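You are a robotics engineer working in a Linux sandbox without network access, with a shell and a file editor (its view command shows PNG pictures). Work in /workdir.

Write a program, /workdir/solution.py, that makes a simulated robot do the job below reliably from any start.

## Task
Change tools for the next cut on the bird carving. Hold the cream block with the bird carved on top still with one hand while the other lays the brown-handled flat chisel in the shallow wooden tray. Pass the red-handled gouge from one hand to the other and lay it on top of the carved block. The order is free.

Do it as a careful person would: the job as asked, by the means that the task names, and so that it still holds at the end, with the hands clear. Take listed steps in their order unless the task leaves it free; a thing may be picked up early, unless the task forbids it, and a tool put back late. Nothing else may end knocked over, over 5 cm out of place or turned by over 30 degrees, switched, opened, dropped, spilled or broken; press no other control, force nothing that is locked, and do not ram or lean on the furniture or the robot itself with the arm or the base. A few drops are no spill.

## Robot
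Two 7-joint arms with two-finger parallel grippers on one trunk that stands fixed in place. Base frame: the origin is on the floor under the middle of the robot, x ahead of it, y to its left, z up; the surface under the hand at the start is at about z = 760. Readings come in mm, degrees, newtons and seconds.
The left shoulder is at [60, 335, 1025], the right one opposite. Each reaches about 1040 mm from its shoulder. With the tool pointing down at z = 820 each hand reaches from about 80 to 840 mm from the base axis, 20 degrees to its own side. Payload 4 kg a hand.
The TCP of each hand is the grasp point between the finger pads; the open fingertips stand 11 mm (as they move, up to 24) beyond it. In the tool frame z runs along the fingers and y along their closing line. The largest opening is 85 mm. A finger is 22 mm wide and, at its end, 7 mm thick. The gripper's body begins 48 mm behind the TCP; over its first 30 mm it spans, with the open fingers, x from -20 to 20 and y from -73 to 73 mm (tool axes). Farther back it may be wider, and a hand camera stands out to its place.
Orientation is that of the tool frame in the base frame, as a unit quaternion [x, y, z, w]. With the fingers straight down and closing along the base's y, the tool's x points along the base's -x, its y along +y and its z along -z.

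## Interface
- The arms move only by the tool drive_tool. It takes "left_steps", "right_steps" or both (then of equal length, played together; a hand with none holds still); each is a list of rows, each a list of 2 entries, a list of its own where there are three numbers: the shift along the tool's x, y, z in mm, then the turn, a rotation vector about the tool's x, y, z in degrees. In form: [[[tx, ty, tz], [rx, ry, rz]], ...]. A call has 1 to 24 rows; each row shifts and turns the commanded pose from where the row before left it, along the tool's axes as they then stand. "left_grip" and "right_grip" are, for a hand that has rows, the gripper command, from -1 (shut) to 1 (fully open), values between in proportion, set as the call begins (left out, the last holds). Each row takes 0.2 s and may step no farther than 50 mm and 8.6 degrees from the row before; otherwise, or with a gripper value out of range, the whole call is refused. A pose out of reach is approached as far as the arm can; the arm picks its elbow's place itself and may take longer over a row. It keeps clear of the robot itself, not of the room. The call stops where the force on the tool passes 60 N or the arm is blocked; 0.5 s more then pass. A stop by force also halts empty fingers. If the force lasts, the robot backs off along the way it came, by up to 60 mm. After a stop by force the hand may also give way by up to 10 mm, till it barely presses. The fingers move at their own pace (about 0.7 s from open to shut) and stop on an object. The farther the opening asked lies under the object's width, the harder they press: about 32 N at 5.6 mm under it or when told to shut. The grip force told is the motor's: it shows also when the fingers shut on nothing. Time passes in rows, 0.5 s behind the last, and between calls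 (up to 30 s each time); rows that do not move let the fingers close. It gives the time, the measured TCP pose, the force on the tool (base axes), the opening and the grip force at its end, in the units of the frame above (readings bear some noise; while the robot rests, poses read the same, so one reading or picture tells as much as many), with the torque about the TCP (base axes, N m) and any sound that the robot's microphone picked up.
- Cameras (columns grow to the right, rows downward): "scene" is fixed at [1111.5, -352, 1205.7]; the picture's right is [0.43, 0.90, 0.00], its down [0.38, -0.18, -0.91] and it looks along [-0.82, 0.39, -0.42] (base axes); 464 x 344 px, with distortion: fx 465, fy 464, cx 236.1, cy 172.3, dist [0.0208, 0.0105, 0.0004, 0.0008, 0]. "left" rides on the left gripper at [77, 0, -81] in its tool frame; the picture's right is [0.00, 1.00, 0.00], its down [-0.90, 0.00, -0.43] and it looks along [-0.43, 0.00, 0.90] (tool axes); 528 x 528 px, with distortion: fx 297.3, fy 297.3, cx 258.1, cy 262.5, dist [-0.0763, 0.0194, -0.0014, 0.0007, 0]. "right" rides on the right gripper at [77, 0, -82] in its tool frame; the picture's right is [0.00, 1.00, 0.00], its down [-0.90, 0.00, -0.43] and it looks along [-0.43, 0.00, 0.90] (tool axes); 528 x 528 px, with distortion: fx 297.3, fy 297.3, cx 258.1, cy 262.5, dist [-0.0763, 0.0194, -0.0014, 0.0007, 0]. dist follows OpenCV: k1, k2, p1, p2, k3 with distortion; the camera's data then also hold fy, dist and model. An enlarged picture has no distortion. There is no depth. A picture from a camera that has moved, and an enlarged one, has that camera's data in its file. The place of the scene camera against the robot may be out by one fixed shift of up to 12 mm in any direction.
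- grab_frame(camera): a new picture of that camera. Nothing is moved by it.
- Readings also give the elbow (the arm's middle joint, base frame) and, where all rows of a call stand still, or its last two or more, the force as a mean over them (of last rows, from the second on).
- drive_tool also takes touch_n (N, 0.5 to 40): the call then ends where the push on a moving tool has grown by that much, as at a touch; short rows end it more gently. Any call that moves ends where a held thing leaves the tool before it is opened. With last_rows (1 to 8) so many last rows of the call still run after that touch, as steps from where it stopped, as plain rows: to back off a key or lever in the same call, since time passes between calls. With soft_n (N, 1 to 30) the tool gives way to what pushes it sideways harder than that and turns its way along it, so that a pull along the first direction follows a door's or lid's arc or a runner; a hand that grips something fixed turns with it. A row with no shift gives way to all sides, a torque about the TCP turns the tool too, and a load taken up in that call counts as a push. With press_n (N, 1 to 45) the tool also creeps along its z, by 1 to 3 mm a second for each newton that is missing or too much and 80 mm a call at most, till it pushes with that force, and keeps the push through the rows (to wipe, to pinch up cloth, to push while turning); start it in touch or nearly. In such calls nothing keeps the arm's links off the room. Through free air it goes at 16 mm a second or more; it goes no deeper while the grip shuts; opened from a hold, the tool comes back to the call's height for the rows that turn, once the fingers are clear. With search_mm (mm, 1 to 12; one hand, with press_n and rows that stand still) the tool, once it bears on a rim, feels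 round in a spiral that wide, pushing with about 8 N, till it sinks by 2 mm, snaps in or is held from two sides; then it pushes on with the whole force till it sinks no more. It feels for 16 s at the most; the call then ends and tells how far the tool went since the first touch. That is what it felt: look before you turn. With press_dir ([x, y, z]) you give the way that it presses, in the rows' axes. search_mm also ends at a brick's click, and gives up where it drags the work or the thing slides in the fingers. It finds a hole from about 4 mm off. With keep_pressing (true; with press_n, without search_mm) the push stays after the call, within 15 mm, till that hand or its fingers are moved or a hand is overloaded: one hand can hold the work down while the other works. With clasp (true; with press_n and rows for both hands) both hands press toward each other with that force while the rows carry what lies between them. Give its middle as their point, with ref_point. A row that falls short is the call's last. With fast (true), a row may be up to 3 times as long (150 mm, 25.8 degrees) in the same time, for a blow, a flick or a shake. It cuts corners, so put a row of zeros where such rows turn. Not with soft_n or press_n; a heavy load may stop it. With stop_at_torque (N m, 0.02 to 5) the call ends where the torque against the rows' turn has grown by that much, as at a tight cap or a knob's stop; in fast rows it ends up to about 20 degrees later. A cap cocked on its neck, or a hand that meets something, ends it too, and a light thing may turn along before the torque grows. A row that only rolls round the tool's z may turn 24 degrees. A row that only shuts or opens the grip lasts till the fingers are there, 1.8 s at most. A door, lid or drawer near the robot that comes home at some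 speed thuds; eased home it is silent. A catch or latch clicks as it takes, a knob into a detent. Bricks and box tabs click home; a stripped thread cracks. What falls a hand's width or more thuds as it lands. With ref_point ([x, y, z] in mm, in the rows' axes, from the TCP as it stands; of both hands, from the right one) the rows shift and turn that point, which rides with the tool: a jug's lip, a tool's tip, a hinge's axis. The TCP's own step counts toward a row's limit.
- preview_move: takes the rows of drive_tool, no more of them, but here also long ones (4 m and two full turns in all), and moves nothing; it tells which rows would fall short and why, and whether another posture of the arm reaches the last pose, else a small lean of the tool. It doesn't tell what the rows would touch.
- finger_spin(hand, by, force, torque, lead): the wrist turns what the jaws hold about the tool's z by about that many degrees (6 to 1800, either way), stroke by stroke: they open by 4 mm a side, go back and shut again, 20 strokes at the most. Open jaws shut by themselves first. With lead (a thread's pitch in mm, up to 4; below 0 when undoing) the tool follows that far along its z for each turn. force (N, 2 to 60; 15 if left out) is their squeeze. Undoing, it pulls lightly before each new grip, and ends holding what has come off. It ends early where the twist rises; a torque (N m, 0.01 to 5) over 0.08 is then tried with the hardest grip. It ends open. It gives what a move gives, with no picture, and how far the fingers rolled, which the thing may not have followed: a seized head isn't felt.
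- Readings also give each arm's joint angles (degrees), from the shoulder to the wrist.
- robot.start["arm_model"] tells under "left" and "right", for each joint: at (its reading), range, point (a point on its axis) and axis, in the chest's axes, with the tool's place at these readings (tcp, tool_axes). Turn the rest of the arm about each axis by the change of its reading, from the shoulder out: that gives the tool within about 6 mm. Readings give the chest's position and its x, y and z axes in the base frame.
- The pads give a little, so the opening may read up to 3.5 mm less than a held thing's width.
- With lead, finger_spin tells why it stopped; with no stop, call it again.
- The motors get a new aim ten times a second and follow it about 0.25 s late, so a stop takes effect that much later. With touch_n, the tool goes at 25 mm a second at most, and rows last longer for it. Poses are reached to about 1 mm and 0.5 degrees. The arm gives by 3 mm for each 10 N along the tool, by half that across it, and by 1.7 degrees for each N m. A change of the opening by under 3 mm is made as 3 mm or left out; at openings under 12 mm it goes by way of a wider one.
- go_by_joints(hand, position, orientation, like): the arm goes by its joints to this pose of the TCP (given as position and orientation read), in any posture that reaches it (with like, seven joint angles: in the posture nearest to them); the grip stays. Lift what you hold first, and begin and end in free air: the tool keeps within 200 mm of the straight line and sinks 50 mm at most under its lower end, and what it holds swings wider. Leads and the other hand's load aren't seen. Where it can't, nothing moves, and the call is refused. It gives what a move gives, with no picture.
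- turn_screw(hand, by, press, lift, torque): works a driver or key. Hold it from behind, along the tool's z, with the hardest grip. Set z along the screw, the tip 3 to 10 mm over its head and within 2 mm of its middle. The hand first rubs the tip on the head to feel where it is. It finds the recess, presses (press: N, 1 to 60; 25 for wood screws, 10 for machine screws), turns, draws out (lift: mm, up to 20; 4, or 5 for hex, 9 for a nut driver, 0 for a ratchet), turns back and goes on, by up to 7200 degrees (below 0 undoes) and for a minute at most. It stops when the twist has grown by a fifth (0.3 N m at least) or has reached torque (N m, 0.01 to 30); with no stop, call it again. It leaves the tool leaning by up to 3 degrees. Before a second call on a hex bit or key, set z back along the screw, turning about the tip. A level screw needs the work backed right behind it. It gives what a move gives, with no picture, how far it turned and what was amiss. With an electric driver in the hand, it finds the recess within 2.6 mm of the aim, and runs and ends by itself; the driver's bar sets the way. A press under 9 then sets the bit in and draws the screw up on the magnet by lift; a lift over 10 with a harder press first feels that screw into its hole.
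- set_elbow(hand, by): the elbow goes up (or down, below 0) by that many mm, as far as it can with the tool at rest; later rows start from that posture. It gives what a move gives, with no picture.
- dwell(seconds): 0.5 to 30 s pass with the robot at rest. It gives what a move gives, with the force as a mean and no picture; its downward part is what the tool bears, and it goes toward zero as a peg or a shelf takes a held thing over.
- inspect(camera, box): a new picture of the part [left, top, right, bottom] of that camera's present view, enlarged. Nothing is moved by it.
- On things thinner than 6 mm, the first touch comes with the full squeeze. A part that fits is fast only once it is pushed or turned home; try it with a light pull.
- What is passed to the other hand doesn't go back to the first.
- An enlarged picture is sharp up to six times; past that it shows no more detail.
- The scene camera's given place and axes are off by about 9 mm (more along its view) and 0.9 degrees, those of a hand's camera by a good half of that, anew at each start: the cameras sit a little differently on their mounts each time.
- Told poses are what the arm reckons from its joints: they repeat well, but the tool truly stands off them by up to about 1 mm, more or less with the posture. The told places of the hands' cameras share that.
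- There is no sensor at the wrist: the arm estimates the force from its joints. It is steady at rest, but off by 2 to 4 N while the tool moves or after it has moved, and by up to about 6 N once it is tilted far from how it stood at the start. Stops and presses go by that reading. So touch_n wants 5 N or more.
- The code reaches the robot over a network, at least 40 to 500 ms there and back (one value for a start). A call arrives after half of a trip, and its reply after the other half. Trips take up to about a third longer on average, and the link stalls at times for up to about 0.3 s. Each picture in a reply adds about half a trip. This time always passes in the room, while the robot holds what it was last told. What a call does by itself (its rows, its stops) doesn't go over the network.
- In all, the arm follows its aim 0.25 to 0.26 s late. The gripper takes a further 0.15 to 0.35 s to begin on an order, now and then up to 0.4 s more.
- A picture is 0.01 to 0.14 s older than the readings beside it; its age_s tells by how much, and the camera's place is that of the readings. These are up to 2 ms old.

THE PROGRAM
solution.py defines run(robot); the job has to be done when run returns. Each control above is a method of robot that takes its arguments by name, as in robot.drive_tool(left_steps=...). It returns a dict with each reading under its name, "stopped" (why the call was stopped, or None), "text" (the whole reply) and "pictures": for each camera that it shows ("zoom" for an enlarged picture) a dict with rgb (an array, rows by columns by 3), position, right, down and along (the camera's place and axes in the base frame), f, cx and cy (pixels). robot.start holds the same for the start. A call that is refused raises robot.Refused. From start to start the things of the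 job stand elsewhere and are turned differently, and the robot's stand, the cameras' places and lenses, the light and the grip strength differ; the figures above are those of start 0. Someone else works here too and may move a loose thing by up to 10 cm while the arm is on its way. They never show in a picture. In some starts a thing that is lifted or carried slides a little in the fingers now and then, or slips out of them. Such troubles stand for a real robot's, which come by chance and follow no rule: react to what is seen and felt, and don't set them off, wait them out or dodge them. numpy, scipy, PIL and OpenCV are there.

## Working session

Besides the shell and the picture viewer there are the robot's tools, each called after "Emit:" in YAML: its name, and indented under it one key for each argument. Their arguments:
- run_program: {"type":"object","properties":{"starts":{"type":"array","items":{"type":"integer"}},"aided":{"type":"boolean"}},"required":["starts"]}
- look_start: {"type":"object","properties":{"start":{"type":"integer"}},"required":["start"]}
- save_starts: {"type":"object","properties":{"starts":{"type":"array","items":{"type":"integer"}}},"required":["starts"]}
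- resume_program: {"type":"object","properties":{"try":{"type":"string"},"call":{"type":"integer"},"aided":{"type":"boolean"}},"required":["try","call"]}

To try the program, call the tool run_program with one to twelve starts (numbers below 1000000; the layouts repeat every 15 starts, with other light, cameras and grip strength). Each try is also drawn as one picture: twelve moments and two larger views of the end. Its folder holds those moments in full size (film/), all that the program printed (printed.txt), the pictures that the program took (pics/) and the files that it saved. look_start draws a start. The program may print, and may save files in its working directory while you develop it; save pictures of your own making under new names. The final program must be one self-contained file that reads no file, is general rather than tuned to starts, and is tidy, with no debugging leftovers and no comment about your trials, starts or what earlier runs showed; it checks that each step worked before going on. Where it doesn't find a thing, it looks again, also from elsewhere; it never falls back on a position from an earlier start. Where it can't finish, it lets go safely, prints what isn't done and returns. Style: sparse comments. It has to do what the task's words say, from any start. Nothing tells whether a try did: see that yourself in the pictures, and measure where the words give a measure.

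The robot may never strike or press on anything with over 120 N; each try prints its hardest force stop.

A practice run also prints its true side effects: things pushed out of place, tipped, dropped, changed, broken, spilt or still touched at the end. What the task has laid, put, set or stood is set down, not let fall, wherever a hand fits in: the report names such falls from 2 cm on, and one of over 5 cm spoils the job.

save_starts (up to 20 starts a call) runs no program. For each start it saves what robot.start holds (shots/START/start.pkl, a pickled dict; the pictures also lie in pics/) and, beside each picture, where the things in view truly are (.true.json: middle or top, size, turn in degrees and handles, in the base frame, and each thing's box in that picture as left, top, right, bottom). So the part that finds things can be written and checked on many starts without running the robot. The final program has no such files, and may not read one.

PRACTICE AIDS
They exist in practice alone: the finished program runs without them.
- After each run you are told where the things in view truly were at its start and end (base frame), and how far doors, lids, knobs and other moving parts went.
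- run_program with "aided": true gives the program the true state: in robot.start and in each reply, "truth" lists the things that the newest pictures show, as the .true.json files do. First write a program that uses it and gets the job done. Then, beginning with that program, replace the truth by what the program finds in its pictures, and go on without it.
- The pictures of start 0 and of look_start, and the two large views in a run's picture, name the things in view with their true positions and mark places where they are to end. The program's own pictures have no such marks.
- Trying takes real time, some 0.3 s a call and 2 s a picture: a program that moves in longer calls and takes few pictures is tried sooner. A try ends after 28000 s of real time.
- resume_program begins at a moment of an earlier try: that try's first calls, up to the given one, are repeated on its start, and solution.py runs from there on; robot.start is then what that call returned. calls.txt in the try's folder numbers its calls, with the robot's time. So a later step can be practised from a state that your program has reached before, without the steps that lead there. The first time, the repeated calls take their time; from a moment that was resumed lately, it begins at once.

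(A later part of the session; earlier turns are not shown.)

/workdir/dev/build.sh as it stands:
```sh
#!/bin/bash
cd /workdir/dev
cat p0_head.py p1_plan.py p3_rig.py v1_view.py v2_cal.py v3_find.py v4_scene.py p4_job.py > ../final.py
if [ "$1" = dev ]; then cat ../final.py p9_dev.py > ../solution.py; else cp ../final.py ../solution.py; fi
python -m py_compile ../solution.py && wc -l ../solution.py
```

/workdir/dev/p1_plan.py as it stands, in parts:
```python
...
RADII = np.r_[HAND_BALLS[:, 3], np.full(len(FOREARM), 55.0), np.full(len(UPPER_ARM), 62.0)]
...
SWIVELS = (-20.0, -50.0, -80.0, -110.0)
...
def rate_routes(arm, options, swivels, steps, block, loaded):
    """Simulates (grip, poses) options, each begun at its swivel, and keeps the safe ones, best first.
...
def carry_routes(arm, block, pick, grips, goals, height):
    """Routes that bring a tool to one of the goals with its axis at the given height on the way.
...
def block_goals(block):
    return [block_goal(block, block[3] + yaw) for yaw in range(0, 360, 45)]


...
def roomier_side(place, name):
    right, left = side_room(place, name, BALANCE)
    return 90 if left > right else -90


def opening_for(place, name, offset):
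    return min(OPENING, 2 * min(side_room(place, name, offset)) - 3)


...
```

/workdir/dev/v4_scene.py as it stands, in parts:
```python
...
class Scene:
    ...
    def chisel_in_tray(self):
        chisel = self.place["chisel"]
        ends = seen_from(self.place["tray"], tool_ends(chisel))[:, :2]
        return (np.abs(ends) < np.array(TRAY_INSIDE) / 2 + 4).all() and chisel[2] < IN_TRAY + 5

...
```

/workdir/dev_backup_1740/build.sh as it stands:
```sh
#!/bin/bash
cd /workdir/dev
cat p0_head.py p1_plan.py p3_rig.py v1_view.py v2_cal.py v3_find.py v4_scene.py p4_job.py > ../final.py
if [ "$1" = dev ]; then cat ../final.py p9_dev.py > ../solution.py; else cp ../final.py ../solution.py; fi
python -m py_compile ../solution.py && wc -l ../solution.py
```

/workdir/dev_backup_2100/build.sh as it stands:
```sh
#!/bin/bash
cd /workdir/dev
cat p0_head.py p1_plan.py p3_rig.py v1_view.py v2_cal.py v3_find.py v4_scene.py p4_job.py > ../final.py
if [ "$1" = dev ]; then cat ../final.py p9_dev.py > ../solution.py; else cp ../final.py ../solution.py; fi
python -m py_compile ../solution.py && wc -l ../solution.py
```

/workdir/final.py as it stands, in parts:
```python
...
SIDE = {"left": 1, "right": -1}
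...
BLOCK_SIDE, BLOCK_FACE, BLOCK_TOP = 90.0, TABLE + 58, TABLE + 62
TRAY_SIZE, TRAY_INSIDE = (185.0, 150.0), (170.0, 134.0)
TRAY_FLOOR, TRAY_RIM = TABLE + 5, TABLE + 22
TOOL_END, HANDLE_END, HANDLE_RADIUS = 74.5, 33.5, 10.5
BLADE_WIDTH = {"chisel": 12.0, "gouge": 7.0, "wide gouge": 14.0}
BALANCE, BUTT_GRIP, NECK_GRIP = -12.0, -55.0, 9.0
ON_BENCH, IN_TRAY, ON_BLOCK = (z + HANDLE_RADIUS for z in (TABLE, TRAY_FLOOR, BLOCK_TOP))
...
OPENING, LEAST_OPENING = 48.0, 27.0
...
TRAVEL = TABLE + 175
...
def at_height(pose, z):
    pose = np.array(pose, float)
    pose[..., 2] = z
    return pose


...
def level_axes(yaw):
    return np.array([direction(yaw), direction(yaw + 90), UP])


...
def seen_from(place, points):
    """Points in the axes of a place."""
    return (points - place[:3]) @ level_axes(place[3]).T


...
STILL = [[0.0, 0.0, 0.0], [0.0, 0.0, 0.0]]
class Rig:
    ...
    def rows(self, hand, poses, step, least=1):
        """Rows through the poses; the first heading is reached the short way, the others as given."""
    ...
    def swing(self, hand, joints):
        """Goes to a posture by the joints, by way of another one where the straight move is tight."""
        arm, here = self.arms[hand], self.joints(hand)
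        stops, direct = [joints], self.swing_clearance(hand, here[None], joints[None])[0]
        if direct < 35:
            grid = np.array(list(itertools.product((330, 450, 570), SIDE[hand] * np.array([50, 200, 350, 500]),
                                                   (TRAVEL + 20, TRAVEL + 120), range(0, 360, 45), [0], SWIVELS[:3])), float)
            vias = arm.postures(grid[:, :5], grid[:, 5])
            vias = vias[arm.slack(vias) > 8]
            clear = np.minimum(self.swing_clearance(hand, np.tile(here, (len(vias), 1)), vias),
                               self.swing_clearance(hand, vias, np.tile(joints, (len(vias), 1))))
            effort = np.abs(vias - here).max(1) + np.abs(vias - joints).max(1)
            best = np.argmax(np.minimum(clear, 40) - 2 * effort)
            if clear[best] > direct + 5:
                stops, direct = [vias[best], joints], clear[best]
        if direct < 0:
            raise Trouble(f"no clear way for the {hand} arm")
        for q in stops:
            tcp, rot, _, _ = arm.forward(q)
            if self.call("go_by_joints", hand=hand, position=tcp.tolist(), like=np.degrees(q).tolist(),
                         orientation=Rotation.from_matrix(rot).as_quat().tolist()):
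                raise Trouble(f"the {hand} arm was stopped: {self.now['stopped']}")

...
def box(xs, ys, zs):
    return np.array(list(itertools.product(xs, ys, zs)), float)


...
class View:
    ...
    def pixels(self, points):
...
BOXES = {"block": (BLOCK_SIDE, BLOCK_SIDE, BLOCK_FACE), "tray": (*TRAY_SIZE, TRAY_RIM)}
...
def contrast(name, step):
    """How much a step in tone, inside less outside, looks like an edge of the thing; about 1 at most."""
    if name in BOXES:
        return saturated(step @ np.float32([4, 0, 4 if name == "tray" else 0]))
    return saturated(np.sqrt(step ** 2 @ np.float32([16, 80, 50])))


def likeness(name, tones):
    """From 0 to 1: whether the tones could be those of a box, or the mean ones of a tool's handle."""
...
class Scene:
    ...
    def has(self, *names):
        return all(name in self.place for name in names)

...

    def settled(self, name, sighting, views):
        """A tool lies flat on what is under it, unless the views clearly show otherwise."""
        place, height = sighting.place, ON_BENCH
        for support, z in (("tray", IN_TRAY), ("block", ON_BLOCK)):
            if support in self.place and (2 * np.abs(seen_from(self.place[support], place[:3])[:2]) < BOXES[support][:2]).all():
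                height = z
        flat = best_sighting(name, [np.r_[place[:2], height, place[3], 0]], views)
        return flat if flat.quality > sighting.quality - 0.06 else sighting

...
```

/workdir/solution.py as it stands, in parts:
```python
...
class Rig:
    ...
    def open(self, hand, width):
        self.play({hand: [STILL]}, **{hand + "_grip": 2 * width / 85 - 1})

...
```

```bash
cd /workdir; cat dev/p1_plan.py
```

```text
# ---------------------------------------------------------------- arms and planning

HAND_BALLS = np.array([
    [0, 18, 6, 18], [0, -18, 6, 18], [0, 35, -30, 24], [0, -35, -30, 24], [0, 48, -65, 26], [0, -48, -65, 26],
    [0, 0, -70, 40], [0, 0, -120, 45], [-42, 0, -100, 28], [80, 0, -90, 28], [58, 28, -165, 30],
    [58, -28, -165, 30], [0, 0, -180, 42], [0, 0, -240, 45]], float)
FOREARM, UPPER_ARM = np.linspace(0, 0.8, 5), np.linspace(0, 1, 7)
RADII = np.r_[HAND_BALLS[:, 3], np.full(len(FOREARM), 55.0), np.full(len(UPPER_ARM), 62.0)]
FINGERS, HAND = 4, 12
TRUNK = np.array([[0, 0, z, 45] for z in range(780, 1400, 60)]
                 + [[60, y, z, 55] for y in (-332, 332) for z in range(780, 1000, 60)], float)
SWIVELS = (-20.0, -50.0, -80.0, -110.0)

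Route = namedtuple("Route", "grip poses joints balls score")


def gap(a, a_radii, b, b_radii):
    """Least clearance between two sets of balls, over any leading axes."""
    square = (a ** 2).sum(-1)[..., :, None] + (b ** 2).sum(-1)[..., None, :] - 2 * a @ np.swapaxes(b, -1, -2)
    return (np.sqrt(np.maximum(square, 0)) - a_radii[:, None] - b_radii).min((-1, -2))


def block_gap(points, radii, block):
    outside = np.abs(seen_from(at_height(block, TABLE), points)) - [BLOCK_SIDE / 2, BLOCK_SIDE / 2, BLOCK_TOP - TABLE]
    return (np.linalg.norm(np.maximum(outside, 0), axis=-1) - radii).min(-1)


class Arm:
    """Kinematics of one arm for many postures at once; joint angles are in radians."""

    def __init__(self, start, hand):
        model = start["arm_model"][hand]
        chest, origin = np.array(start["chest axes"]).T, np.array(start["chest position"])
        self.zero, self.limits = np.radians(model["at"]), np.radians(model["range"])
        self.points = np.array(model["point"]) @ chest.T + origin
        self.axes = np.array(model["axis"]) @ chest.T
        self.axes /= np.linalg.norm(self.axes, axis=1, keepdims=True)
        self.tcp, self.tool_axes = chest @ model["tcp"] + origin, chest @ np.array(model["tool_axes"]).T
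        self.rest = self.postures(mirrored(REST, hand)[None], [-50.0])[0]

    def forward(self, q):
        rot, shift, points, axes = np.eye(3), np.zeros(q.shape[:-1] + (3,)), [], []
        for i in range(7):
            points.append(rot @ self.points[i] + shift)
            rot = rot @ turn((q[..., i:i + 1] - self.zero[i]) * self.axes[i])
            axes.append(rot @ self.axes[i])
            shift = points[-1] - rot @ self.points[i]
        return rot @ self.tcp + shift, rot @ self.tool_axes, np.stack(points, -2), np.stack(axes, -2)

    def approach(self, q, pose, rounds, free=np.ones(7)):
        """Least joint motion toward the poses, which is how the arm follows rows."""
        goal = axes_of(pose)
        for _ in range(rounds):
            tcp, rot, points, axes = self.forward(q)
            jac = np.concatenate([np.cross(axes, tcp[:, None] - points) / 1000, axes], 2) * free[:, None]
            error = np.concatenate([(pose[:, :3] - tcp) / 1000, rotvec_of(goal @ rot.transpose(0, 2, 1))], 1)
            step = (jac @ np.linalg.solve(jac.transpose(0, 2, 1) @ jac + 1e-4 * np.eye(6), error[..., None]))[..., 0]
            q = q + step / np.maximum(1, np.abs(step).max(1, keepdims=True) / 0.4)
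        return q, np.linalg.norm(error, axis=1)

    def postures(self, poses, swivels):
        """Joint angles for the poses with the third joint at the given swivels; NaN where there are none."""
        q = np.radians(np.tile([0.0, 50, 0, 80, 40, 70, 0], (len(poses), 1)))
        q[:, 2] = np.radians(swivels)
        rot = self.forward(q)[1]
        spin = rot.transpose(0, 2, 1) @ axes_of(poses)
        q[:, 6] = np.arctan2(spin[:, 1, 0], spin[:, 0, 0]) * np.sign(self.axes[6] @ self.tool_axes[:, 2])
        q, error = self.approach(q, poses, 25, np.array([1.0, 1, 0, 1, 1, 1, 1]))
        q = np.radians(wrap(np.degrees(q)))
        q[(error > 1e-3) | (q[:, 1] < 0) | (q[:, 5] < 0)] = np.nan
        return q

    def follow(self, q, poses, steps):
        """Joint angles and poses along straight legs, each cut into its number of steps."""
        joints, passed, worst = [q], [poses[:, 0]], np.zeros(len(q))
        for leg, count in enumerate(steps):
            for k in range(1, count + 1):
                passed.append(poses[:, leg] + (poses[:, leg + 1] - poses[:, leg]) * k / count)
                q, error = self.approach(q, passed[-1], 3)
                joints.append(q)
                worst = np.maximum(worst, error)
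        return np.stack(joints, 1), np.stack(passed, 1), worst < 0.01

    def slack(self, q):
        """Degrees to the nearest joint limit, stretched elbow or straight wrist."""
        ends = np.minimum(q - self.limits[:, 0], self.limits[:, 1] - q).min(-1)
        return np.degrees(np.minimum(ends, np.minimum(q[..., 3] - 0.25, q[..., 5] - 0.1)))

    def balls(self, q):
        tcp, rot, points, _ = self.forward(q)
        shoulder, elbow, wrist = (points[..., i:i + 1, :] for i in (1, 3, 5))
        return np.concatenate([tcp[..., None, :] + HAND_BALLS[:, :3] @ np.swapaxes(rot, -1, -2),
                               wrist + FOREARM[:, None] * (elbow - wrist),
                               elbow + UPPER_ARM[:, None] * (shoulder - elbow)], -2)

    def room(self, balls):
        """Clearance to the trunk, and of the links to what stands on the bench."""
        outer = slice(0, -len(UPPER_ARM))
        return np.minimum(gap(balls[..., outer, :], RADII[outer], TRUNK[:, :3], TRUNK[:, 3]),
                          (balls[..., HAND + 2:, 2] - RADII[HAND + 2:]).min(-1) - TABLE - 110)


def merit(slack, clearance):
    """Below 0 a move is unsafe; above it, more room counts up to a point."""
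    worst = np.minimum((slack - 4) / 20, (clearance - 12) / 50)
    return np.where(worst > 0, np.minimum(worst, 1.0) + 0.1 * np.minimum(worst, 2.0), worst)


def rate_routes(arm, options, swivels, steps, block, loaded):
    """Simulates (grip, poses) options, each begun at its swivel, and keeps the safe ones, best first.

    loaded is the range of steps in which the tool in the hand has to clear the block.
    """
    if not options:
        return []
    starts = arm.postures(np.array([poses[0] for _, poses in options]), swivels)
    valid = np.flatnonzero(~np.isnan(starts[:, 0]))
    if not len(valid):
        return []
    grips, poses = (np.array([options[i][k] for i in valid]) for k in (0, 1))
    joints, passed, reached = arm.follow(starts[valid], poses, steps)
    balls = arm.balls(joints)
    clearance = np.minimum(arm.room(balls), 2 * block_gap(balls[..., FINGERS:, :], RADII[FINGERS:], block) + 12).min(1)
    carried = passed[:, loaded]
    held = carried[..., :3] + grips[:, None, 3:4] * axes_of(carried)[..., 2]
    along = np.linspace(-65, 65, 6) - grips[:, None, :1]
    tool = held[..., None, :] + along[..., None] * direction(carried[..., 3] - grips[:, None, 1])[..., None, :]
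    clearance = np.minimum(clearance, 3 * block_gap(tool, 12.0, block).min(1, initial=100))
    scores = merit(arm.slack(joints).min(1), clearance)
    effort = (np.abs(np.diff(poses[..., 3])).sum(1) / 1500 + np.linalg.norm(np.diff(poses[..., :3], axis=1), axis=2).sum(1) / 4000
              + np.abs(grips[:, 2]) / 150)
    routes = [Route(grips[i], poses[i], joints[i], balls[i], scores[i] - effort[i])
              for i in np.flatnonzero(reached & (scores > 0))]
    return sorted(routes, key=lambda route: -route.score)


def clear_of(routes, arm, first_step=0):
    """The routes that keep away from an arm at rest."""
    obstacle = arm.balls(arm.rest)
    return [route for route in routes if gap(route.balls[first_step:], RADII, obstacle, RADII).min() > 25]


def turned_from(heading, pose):
    """The pose with its heading reached from the given one the short way and, if not too far, the long way."""
    short = float(wrap(pose[3] - heading))
    ways = [short] + ([short - np.copysign(360, short)] if abs(short) > 60 else [])
    return [np.r_[pose[:3], heading + way, pose[4]] for way in ways]


def carry_routes(arm, block, pick, grips, goals, height):
    """Routes that bring a tool to one of the goals with its axis at the given height on the way.

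    The poses are: over the pick, grasp, lifted, half way, over the goal, goal, clear of the goal.
    """
    options, swivels = [], []
    for grip in grips:
        grasp = pose_for(pick, grip)
        level = pose_for(np.array([0, 0, height, 0, 0]), grip)[2]
        lifted = at_height(grasp, max(level, grasp[2] + 35))
        for goal in goals:
            for end in turned_from(grasp[3], pose_for(goal, grip)):
                over = at_height(end, level)
                middle = (lifted + over) / 2
                away = (middle[:2] - block[:2]) / max(np.linalg.norm(middle[:2] - block[:2]), 1.0)
                for detour, swivel in itertools.product((0, 90) if height < BLOCK_TOP else (0,), SWIVELS):
                    via = middle + np.r_[detour * away, 0, 0, 0]
                    options.append((grip, [at_height(grasp, TRAVEL), grasp, lifted, via, over, end, at_height(end, TRAVEL)]))
                    swivels.append(swivel)
    return rate_routes(arm, options, swivels, (2, 1, 6, 6, 1, 2), block, slice(4, 15))


def hold_pose(block, heading, lean):
    """The hand's pose with the lower edge of its shut fingertips on the middle of the carving."""
    pose = np.array([*block[:2], BLOCK_TOP, heading, lean])
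    pose[:3] -= 10 * np.sign(lean) * axes_of(pose)[:, 0]
    return backed_off(pose, FINGER_TIP)


def hold_routes(arm, block):
    """Routes from above down onto the block."""
    options, swivels = [], []
    for heading, lean, swivel in itertools.product(range(0, 360, 20), (12, 0, -12, -25, -38), SWIVELS):
        pose = hold_pose(block, heading, lean)
        options.append((np.array([0, 0, lean, FINGER_TIP]), [at_height(pose, TRAVEL + 20), pose]))
        swivels.append(swivel)
    return rate_routes(arm, options, swivels, (2,), block, slice(0, 0))


def best_pair(holds, carries, first_step=0):
    """The hold and the carry that go best together, as (score, hold, carry)."""
    carries, best = carries[:150], (-np.inf, None, None)
    moving = np.array([route.balls[first_step:] for route in carries])
    scores = np.array([route.score for route in carries])
    for hold in holds if carries else ():
        safety = merit(90.0, gap(moving, RADII, hold.balls[-1], RADII).min(1))
        total = np.where(safety > 0, 2 * safety + scores + hold.score, -np.inf)
        if total.max() > best[0]:
            best = (total.max(), hold, carries[np.argmax(total)])
    return best


def plan_chisel(arms, place, grips):
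    """The best (holder, holder's route, carrier's route, whether the hold has to wait for the carrier), or None."""
    block, goals = place["block"], tray_goals(place)
    holds = {hand: hold_routes(arms[hand], block) for hand in HANDS}
    for height in (CARRY, ON_BLOCK + 25):
        carries = {hand: carry_routes(arms[hand], block, place["chisel"], grips, goals, height) for hand in HANDS}
        for late in (False, True):
            pairs = {hand: best_pair(holds[hand], clear_of(carries[OTHER[hand]], arms[hand]), 15) if late else
                     best_pair(clear_of(holds[hand], arms[OTHER[hand]]), carries[OTHER[hand]]) for hand in HANDS}
            holder = max(HANDS, key=lambda hand: pairs[hand][0])
            if pairs[holder][1]:
                return holder, *pairs[holder][1:], late
    return None


def tool_ends(place):
    return place[:3] + np.array([[-TOOL_END], [TOOL_END]]) * tool_axis(place)


def tray_goals(place):
    """Places lengthwise in the tray, in the middle of the widest free lane."""
    tray, half = place["tray"], TRAY_INSIDE[1] / 2
    low, high = -half, half
    if "wide gouge" in place:
        taken = seen_from(tray, tool_ends(place["wide gouge"]))[:, 1]
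        low, high = (taken.max() + HANDLE_RADIUS, half) if taken.mean() < 0 else (-half, taken.min() - HANDLE_RADIUS)
    point = tray[:2] + (low + high) / 2 * direction(tray[3] + 90)[:2]
    return [np.array([*point, IN_TRAY, tray[3] + flip, 0]) for flip in (0, 180)]


def block_goal(block, yaw):
    return np.array([*block[:2], ON_BLOCK, yaw, 0])


def block_goals(block):
    return [block_goal(block, block[3] + yaw) for yaw in range(0, 360, 45)]


def neighbours(place, name):
    """Points on the outlines of the other things, as rows of x, y, top and the room that a finger needs beside them."""
    tool = (2 * TOOL_END, 2 * HANDLE_RADIUS)
    shapes = [("block", (BLOCK_SIDE, BLOCK_SIDE), BLOCK_TOP, 28), ("tray", TRAY_SIZE, TRAY_RIM, 14), ("tray", TRAY_INSIDE, TRAY_RIM, 14)]
    shapes += [(other, tool, place[other][2] + HANDLE_RADIUS, 12) for other in BLADE_WIDTH if other != name and other in place]
    line, one = np.linspace(-1, 1, 60), np.ones(60)
    square = np.c_[np.r_[line, line, one, -one], np.r_[one, -one, line, line]]
    return np.vstack([np.c_[place[other][:2] + (square * size / 2) @ level_axes(place[other][3])[:2, :2], np.tile([top, need], (240, 1))]
                      for other, size, top, need in shapes])


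def side_room(place, name, offset):
    """How far the jaws can open to the right and to the left of a tool's axis at a grip."""
    tool, points = place[name], neighbours(place, name)
    along, across, height = seen_from(tool, points[:, :3]).T
    near = (np.abs(along - offset) < 10 + points[:, 3]) & (height > offset * np.sin(np.radians(tool[4])) - HANDLE_RADIUS + 3)
    return [np.min((np.abs(across) - points[:, 3])[near & (side * across >= 0)], initial=99) for side in (-1, 1)]


def roomier_side(place, name):
    right, left = side_room(place, name, BALANCE)
    return 90 if left > right else -90


def opening_for(place, name, offset):
    return min(OPENING, 2 * min(side_room(place, name, offset)) - 3)


def touch_routes(arm, block, tool, flip):
    """Routes from above down onto a tool's handle."""
    grip = np.array([BALANCE, flip, 0, FINGER_TIP + HANDLE_RADIUS])
    touch = pose_for(tool, grip)
    return rate_routes(arm, [(grip, [at_height(touch, TRAVEL), touch])] * len(SWIVELS), SWIVELS, (2,), block, slice(0, 0))


def single_grips(place, name):
    """Grips at the offset that has most room for the fingers, near the balance point if it can be."""
    offset = max((BALANCE, -33.0, NECK_GRIP, BUTT_GRIP), key=lambda offset: min(opening_for(place, name, offset), 40))
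    if opening_for(place, name, offset) < LEAST_OPENING:
        return []
    return [make_grip(offset, flip, lean) for flip in (0, 180) for lean in (0, -12, 12, -24, 24)]


def pass_grips(place):
    """Pairs of grips for giver and taker on the two ends of the handle, leaning apart with the cameras outside."""
    ends = [(NECK_GRIP, 0), (BUTT_GRIP, 180)]
    room = [opening_for(place, "gouge", offset) for offset, _ in ends]
    usable = [i for i in (0, 1) if room[i] >= max(LEAST_OPENING, min(max(room), 36))]
    return [(make_grip(*ends[i], give), make_grip(*ends[1 - i], take) - [0, 0, 0, 3])
            for give, take in ((18, 24), (8, 34), (30, 12)) for i in usable]


def meeting_places(place):
    """Places for the pass, low over the bench, the ones with most free bench under them first."""
    spots = [np.array([x, y, CARRY]) for x in range(430, 631, 50) for y in range(-200, 201, 50)]

    def freedom(spot):
        clear = min(np.linalg.norm(spot[:2] - place[name][:2]) - 120 for name in ("block", "tray"))
        return min(clear, 110) - abs(spot[1]) / 4 - abs(spot[0] - 480) / 5

    chosen = []
    for spot in sorted(spots, key=freedom, reverse=True):
        if len(chosen) < 3 and all(np.linalg.norm(spot - c) > 90 for c in chosen):
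            chosen.append(spot)
    return [np.r_[spot, yaw, 0] for spot in chosen for yaw in range(0, 360, 30)]


def take_routes(arm, block, meetings, grip):
    """Routes that come in along the fingers, take the tool at a meeting place and lay it on the block."""
    options, swivels = [], []
    level = pose_for(np.array([0, 0, ON_BLOCK + 35, 0, 0]), grip)[2]
    for meeting, goal in itertools.product(meetings, block_goals(block)):
        grasp = pose_for(meeting, grip)
        for end, swivel in itertools.product(turned_from(grasp[3], pose_for(goal, grip)), SWIVELS[:3]):
            options.append((grip, [backed_off(grasp, 115), grasp, at_height(grasp, level),
                                   at_height(end, level), end, at_height(end, TRAVEL)]))
            swivels.append(swivel)
    return rate_routes(arm, options, swivels, (2, 1, 10, 1, 1), block, slice(2, 3))


def plan_pass(arms, place, grips):
    """The best (giver, giver's route, taker's route), or None."""
    def reaching(routes, index, meeting):
        return [r for r in routes if np.linalg.norm(r.poses[index, :3] - pose_for(meeting, r.grip)[:3]) < 1][:5]

    gouge, block, meetings = place["gouge"], place["block"], meeting_places(place)
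    best, best_score = None, -np.inf
    givers = HANDS if gouge[1] > block[1] else HANDS[::-1]
    for height, giver, (give_grip, take_grip) in itertools.product((CARRY, ON_BLOCK + 25), givers, grips):
        if best_score > (1.6 if height == CARRY else -np.inf):
            break
        taker = OTHER[giver]
        gives = clear_of(carry_routes(arms[giver], block, gouge, [give_grip], meetings, height), arms[taker])
        usable = [meeting for meeting in meetings if reaching(gives, 5, meeting)]
        takes = clear_of(take_routes(arms[taker], block, usable, take_grip), arms[giver])
        for meeting in usable:
            for give, take in itertools.product(reaching(gives, 5, meeting), reaching(takes, 1, meeting)):
                safety = merit(90.0, min(gap(give.balls[16, HAND:], RADII[HAND:], take.balls[:3], RADII).min(),
                                         gap(give.balls[16], RADII, take.balls[:3, HAND:], RADII[HAND:]).min()))
                if safety > 0 and safety + give.score + take.score > best_score:
                    best, best_score = (giver, give, take), safety + give.score + take.score
    return best
```

```bash
cd /workdir; sed -i 's/and chisel\[2\] < IN_TRAY + 5$/and chisel[2] < IN_TRAY + 13/' dev/v4_scene.py; grep -n "IN_TRAY + 13" dev/v4_scene.py; dev/build.sh; python - <<'E'
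import ast,re,collections
src=open('/workdir/solution.py').read()
tree=ast.parse(src)
defs=set()
for n in ast.walk(tree):
    if isinstance(n,(ast.FunctionDef,ast.ClassDef)): defs.add(n.name)
for n in tree.body:
    if isinstance(n,ast.Assign):
        for t in n.targets:
            for m in ast.walk(t):
                if isinstance(m,ast.Name): defs.add(m.id)
    if isinstance(n,(ast.Import,ast.ImportFrom)):
        for a in n.names: defs.add(a.asname or a.name)
for d in sorted(defs):
    c=len(re.findall(r'\b'+d+r'\b',src))
    if c<2: print('unused',d)
# attributes set but not read
st=collections.Counter(); ld=collections.Counter()
for n in ast.walk(tree):
    if isinstance(n,ast.Attribute):
        (st if isinstance(n.ctx,ast.Store) else ld)[n.attr]+=1
print('attrs never read',[a for a in st if not ld[a]])
# unused locals / args
for f in ast.walk(tree):
    if isinstance(f,ast.FunctionDef):
        s=set(a.arg for a in f.args.args); l=set()
        for m in ast.walk(f):
            if isinstance(m,ast.Name):
                (s if isinstance(m.ctx,ast.Store) else l).add(m.id)
        u=s-l-{'_','self'}
        if u: print(f.name,'unused',u)
L=src.split('\n')
print('max len',max(map(len,L)),'n>120',sum(len(x)>120 for x in L),'n>130',sum(len(x)>130 for x in L))
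print([ (i+1,x) for i,x in enumerate(L) if '#' in x])
E
python -m pyflakes solution.py 2>&1 | head; grep -n "open(\|pickle\|truth" solution.py | grep -v "rig.open\|def open" 
```

```text
136:        return (np.abs(ends) < np.array(TRAY_INSIDE) / 2 + 4).all() and chisel[2] < IN_TRAY + 13
1373 ../solution.py
unused run
attrs never read []
max len 137 n>120 20 n>130 3
[(131, '# ---------------------------------------------------------------- arms and planning'), (474, '# ---------------------------------------------------------------- moving'), (620, '# ---------------------------------------------------------------- pictures'), (768, '# ---------------------------------------------------------------- finding things'), (968, '# ---------------------------------------------------------------- the scene'), (1109, '# ---------------------------------------------------------------- the job')]
python3.13: No module named pyflakes
```

```bash
cd /workdir/dev; awk 'length>120 {print FILENAME":"FNR": "$0}' p0_head.py p1_plan.py p3_rig.py v1_view.py v2_cal.py v3_find.py v4_scene.py p4_job.py
```

```text
p1_plan.py:132:     effort = (np.abs(np.diff(poses[..., 3])).sum(1) / 1500 + np.linalg.norm(np.diff(poses[..., :3], axis=1), axis=2).sum(1) / 4000
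p1_plan.py:169:                     options.append((grip, [at_height(grasp, TRAVEL), grasp, lifted, via, over, end, at_height(end, TRAVEL)]))
p1_plan.py:245:     shapes = [("block", (BLOCK_SIDE, BLOCK_SIDE), BLOCK_TOP, 28), ("tray", TRAY_SIZE, TRAY_RIM, 14), ("tray", TRAY_INSIDE, TRAY_RIM, 14)]
p1_plan.py:246:     shapes += [(other, tool, place[other][2] + HANDLE_RADIUS, 12) for other in BLADE_WIDTH if other != name and other in place]
p1_plan.py:249:     return np.vstack([np.c_[place[other][:2] + (square * size / 2) @ level_axes(place[other][3])[:2, :2], np.tile([top, need], (240, 1))]
p1_plan.py:257:     near = (np.abs(along - offset) < 10 + points[:, 3]) & (height > offset * np.sin(np.radians(tool[4])) - HANDLE_RADIUS + 3)
p1_plan.py:274:     return rate_routes(arm, [(grip, [at_height(touch, TRAVEL), touch])] * len(SWIVELS), SWIVELS, (2,), block, slice(0, 0))
p3_rig.py:16:         return np.array(self.now[hand + "_position"], float), Rotation.from_quat(self.now[hand + "_orientation"]).as_matrix()
p3_rig.py:62:             part = {hand + "_steps": (own + [STILL] * count)[first:min(first + 24, count)] for hand, own in rows.items()}
p3_rig.py:116:                                                    (TRAVEL + 20, TRAVEL + 120), range(0, 360, 45), [0], SWIVELS[:3])), float)
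v1_view.py:48:         for pixel, depth, radius in zip(self.pixels(self.other_arm), (self.other_arm - self.eye) @ self.axes[:, 2], RADII):
v3_find.py:38:     points += [end * axis + 3 * line * across + lift * facing for end, lift in ((-TOOL_END, 6.5 * slant), (HANDLE_END, 7.5))]
v3_find.py:62:     return 1 / (1 + sum(np.square(np.square((tone - u) / s)) for tone, u, s in zip((light, red - yellow, yellow), usual, spread)))
v3_find.py:129:         return min(likeness(name, tones[seen]).mean() / 0.65, 1) * (min(relief / 0.012, 1) ** 2 if name == "block" else 1)
v3_find.py:156:         over, beside = (contrast(name, -2 * (x * slopes[0] + y * slopes[1])) for x, y, _ in np.float32(level_axes(yaw)[:2]))
v3_find.py:185:     tips, slides = (grid.reshape(-1, 1) for grid in np.meshgrid(np.radians(np.arange(-48, 49, 3)), np.arange(-20, 21, 5)))
v4_scene.py:95:             if support in self.place and (2 * np.abs(seen_from(self.place[support], place[:3])[:2]) < BOXES[support][:2]).all():
v4_scene.py:129:         for view, part in itertools.product(views, (box((-80, 39), (-13, 13), (-13, 13)), box((33, 80), (-blade, blade), (-7, 7)))):
p4_job.py:66:             if opening_for(place, name, BALANCE) > LEAST_OPENING + 6 or roomier_side(place, name) != side or toward_edge:
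p4_job.py:197:         routes = carry_routes(arms[self.taker], place["block"], place["gouge"], grips, block_goals(place["block"]), ON_BLOCK + 35)
```

```bash
cd /workdir; rm -rf dev_backup_2240; mkdir dev_backup_2240; cp dev/p*.py dev/v*.py dev_backup_2240/; cp final.py dev_backup_2240/final_before_wrap.py; cd dev; python - <<'E'
def rep(f,a,b):
    s=open(f).read(); assert s.count(a)==1,(f,a); open(f,'w').write(s.replace(a,b))
rep('p1_plan.py','''    effort = (np.abs(np.diff(poses[..., 3])).sum(1) / 1500 + np.linalg.norm(np.diff(poses[..., :3], axis=1), axis=2).sum(1) / 4000
              + np.abs(grips[:, 2]) / 150)
''','''    legs = np.diff(poses, axis=1)
    effort = (np.abs(legs[..., 3]) / 1500 + np.linalg.norm(legs[..., :3], axis=2) / 4000).sum(1)
    effort += np.abs(grips[:, 2]) / 150
''')
rep('p1_plan.py','''                    options.append((grip, [at_height(grasp, TRAVEL), grasp, lifted, via, over, end, at_height(end, TRAVEL)]))
''','''                    poses = [at_height(grasp, TRAVEL), grasp, lifted, via, over, end, at_height(end, TRAVEL)]
                    options.append((grip, poses))
''')
rep('p1_plan.py','''    shapes = [("block", (BLOCK_SIDE, BLOCK_SIDE), BLOCK_TOP, 28), ("tray", TRAY_SIZE, TRAY_RIM, 14), ("tray", TRAY_INSIDE, TRAY_RIM, 14)]
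    shapes += [(other, tool, place[other][2] + HANDLE_RADIUS, 12) for other in BLADE_WIDTH if other != name and other in place]
''','''    shapes = [("block", (BLOCK_SIDE, BLOCK_SIDE), BLOCK_TOP, 28)]
    shapes += [("tray", size, TRAY_RIM, 14) for size in (TRAY_SIZE, TRAY_INSIDE)]
    shapes += [(other, tool, place[other][2] + HANDLE_RADIUS, 12)
               for other in BLADE_WIDTH if other != name and other in place]
''')
rep('p1_plan.py','''    return np.vstack([np.c_[place[other][:2] + (square * size / 2) @ level_axes(place[other][3])[:2, :2], np.tile([top, need], (240, 1))]
                      for other, size, top, need in shapes])
''','''    return np.vstack([np.c_[place[other][:2] + (square * size / 2) @ level_axes(place[other][3])[:2, :2],
                            np.tile([top, need], (len(square), 1))] for other, size, top, need in shapes])
''')
rep('p1_plan.py','''    near = (np.abs(along - offset) < 10 + points[:, 3]) & (height > offset * np.sin(np.radians(tool[4])) - HANDLE_RADIUS + 3)
''','''    underside = offset * np.sin(np.radians(tool[4])) - HANDLE_RADIUS
    near = (np.abs(along - offset) < 10 + points[:, 3]) & (height > underside + 3)
''')
rep('p1_plan.py','''    return rate_routes(arm, [(grip, [at_height(touch, TRAVEL), touch])] * len(SWIVELS), SWIVELS, (2,), block, slice(0, 0))
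''','''    options = [(grip, [at_height(touch, TRAVEL), touch])] * len(SWIVELS)
    return rate_routes(arm, options, SWIVELS, (2,), block, slice(0, 0))
''')
rep('p3_rig.py','''        return np.array(self.now[hand + "_position"], float), Rotation.from_quat(self.now[hand + "_orientation"]).as_matrix()
''','''        rot = Rotation.from_quat(self.now[hand + "_orientation"]).as_matrix()
        return np.array(self.now[hand + "_position"], float), rot
''')
rep('p3_rig.py','''            part = {hand + "_steps": (own + [STILL] * count)[first:min(first + 24, count)] for hand, own in rows.items()}
''','''            last = min(first + 24, count)
            part = {hand + "_steps": (own + [STILL] * count)[first:last] for hand, own in rows.items()}
''')
rep('p3_rig.py','''            grid = np.array(list(itertools.product((330, 450, 570), SIDE[hand] * np.array([50, 200, 350, 500]),
                                                   (TRAVEL + 20, TRAVEL + 120), range(0, 360, 45), [0], SWIVELS[:3])), float)
''','''            spots = (330, 450, 570), SIDE[hand] * np.array([50, 200, 350, 500]), (TRAVEL + 20, TRAVEL + 120)
            grid = np.array(list(itertools.product(*spots, range(0, 360, 45), [0], SWIVELS[:3])), float)
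''')
rep('v1_view.py','''        for pixel, depth, radius in zip(self.pixels(self.other_arm), (self.other_arm - self.eye) @ self.axes[:, 2], RADII):
''','''        depths = (self.other_arm - self.eye) @ self.axes[:, 2]
        for pixel, depth, radius in zip(self.pixels(self.other_arm), depths, RADII):
''')
rep('v3_find.py','''    points += [end * axis + 3 * line * across + lift * facing for end, lift in ((-TOOL_END, 6.5 * slant), (HANDLE_END, 7.5))]
''','''    points += [end * axis + 3 * line * across + lift * facing
               for end, lift in ((-TOOL_END, 6.5 * slant), (HANDLE_END, 7.5))]
''')
rep('v3_find.py','''    return 1 / (1 + sum(np.square(np.square((tone - u) / s)) for tone, u, s in zip((light, red - yellow, yellow), usual, spread)))
''','''    misses = [(tone - u) / s for tone, u, s in zip((light, red - yellow, yellow), usual, spread)]
    return 1 / (1 + sum(np.square(np.square(miss)) for miss in misses))
''')
rep('v3_find.py','''        return min(likeness(name, tones[seen]).mean() / 0.65, 1) * (min(relief / 0.012, 1) ** 2 if name == "block" else 1)
''','''        carved = min(relief / 0.012, 1) ** 2 if name == "block" else 1
        return min(likeness(name, tones[seen]).mean() / 0.65, 1) * carved
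''')
rep('v3_find.py','''        over, beside = (contrast(name, -2 * (x * slopes[0] + y * slopes[1])) for x, y, _ in np.float32(level_axes(yaw)[:2]))
''','''        ways = np.float32(level_axes(yaw)[:2, :2])
        over, beside = (contrast(name, -2 * (x * slopes[0] + y * slopes[1])) for x, y in ways)
''')
rep('v3_find.py','''    tips, slides = (grid.reshape(-1, 1) for grid in np.meshgrid(np.radians(np.arange(-48, 49, 3)), np.arange(-20, 21, 5)))
''','''    grids = np.meshgrid(np.radians(np.arange(-48, 49, 3)), np.arange(-20, 21, 5))
    tips, slides = (grid.reshape(-1, 1) for grid in grids)
''')
rep('v4_scene.py','''            if support in self.place and (2 * np.abs(seen_from(self.place[support], place[:3])[:2]) < BOXES[support][:2]).all():
                height = z
''','''            if self.has(support) and self.lies_over(support, place):
                height = z
''')
rep('v4_scene.py','''    def settled(self, name, sighting, views):
''','''    def lies_over(self, support, place):
        return (2 * np.abs(seen_from(self.place[support], place[:3])[:2]) < BOXES[support][:2]).all()

    def settled(self, name, sighting, views):
''')
rep('v4_scene.py','''        for view, part in itertools.product(views, (box((-80, 39), (-13, 13), (-13, 13)), box((33, 80), (-blade, blade), (-7, 7)))):
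''','''        parts = box((-80, 39), (-13, 13), (-13, 13)), box((33, 80), (-blade, blade), (-7, 7))
        for view, part in itertools.product(views, parts):
''')
rep('p4_job.py','''            if opening_for(place, name, BALANCE) > LEAST_OPENING + 6 or roomier_side(place, name) != side or toward_edge:
''','''            enough = opening_for(place, name, BALANCE) > LEAST_OPENING + 6
            if enough or toward_edge or roomier_side(place, name) != side:
''')
rep('p4_job.py','''        routes = carry_routes(arms[self.taker], place["block"], place["gouge"], grips, block_goals(place["block"]), ON_BLOCK + 35)
''','''        goals = block_goals(place["block"])
        routes = carry_routes(arms[self.taker], place["block"], place["gouge"], grips, goals, ON_BLOCK + 35)
''')
E
cd ..; dev/build.sh; awk 'length>120' solution.py | wc -l; diff dev_backup_2240/final_before_wrap.py solution.py | grep -c '^[<>]'; md5sum solution.py
```

```text
1393 ../solution.py
0
66
0f4498b0ee126600a9eb599b42f2a134  solution.py
```

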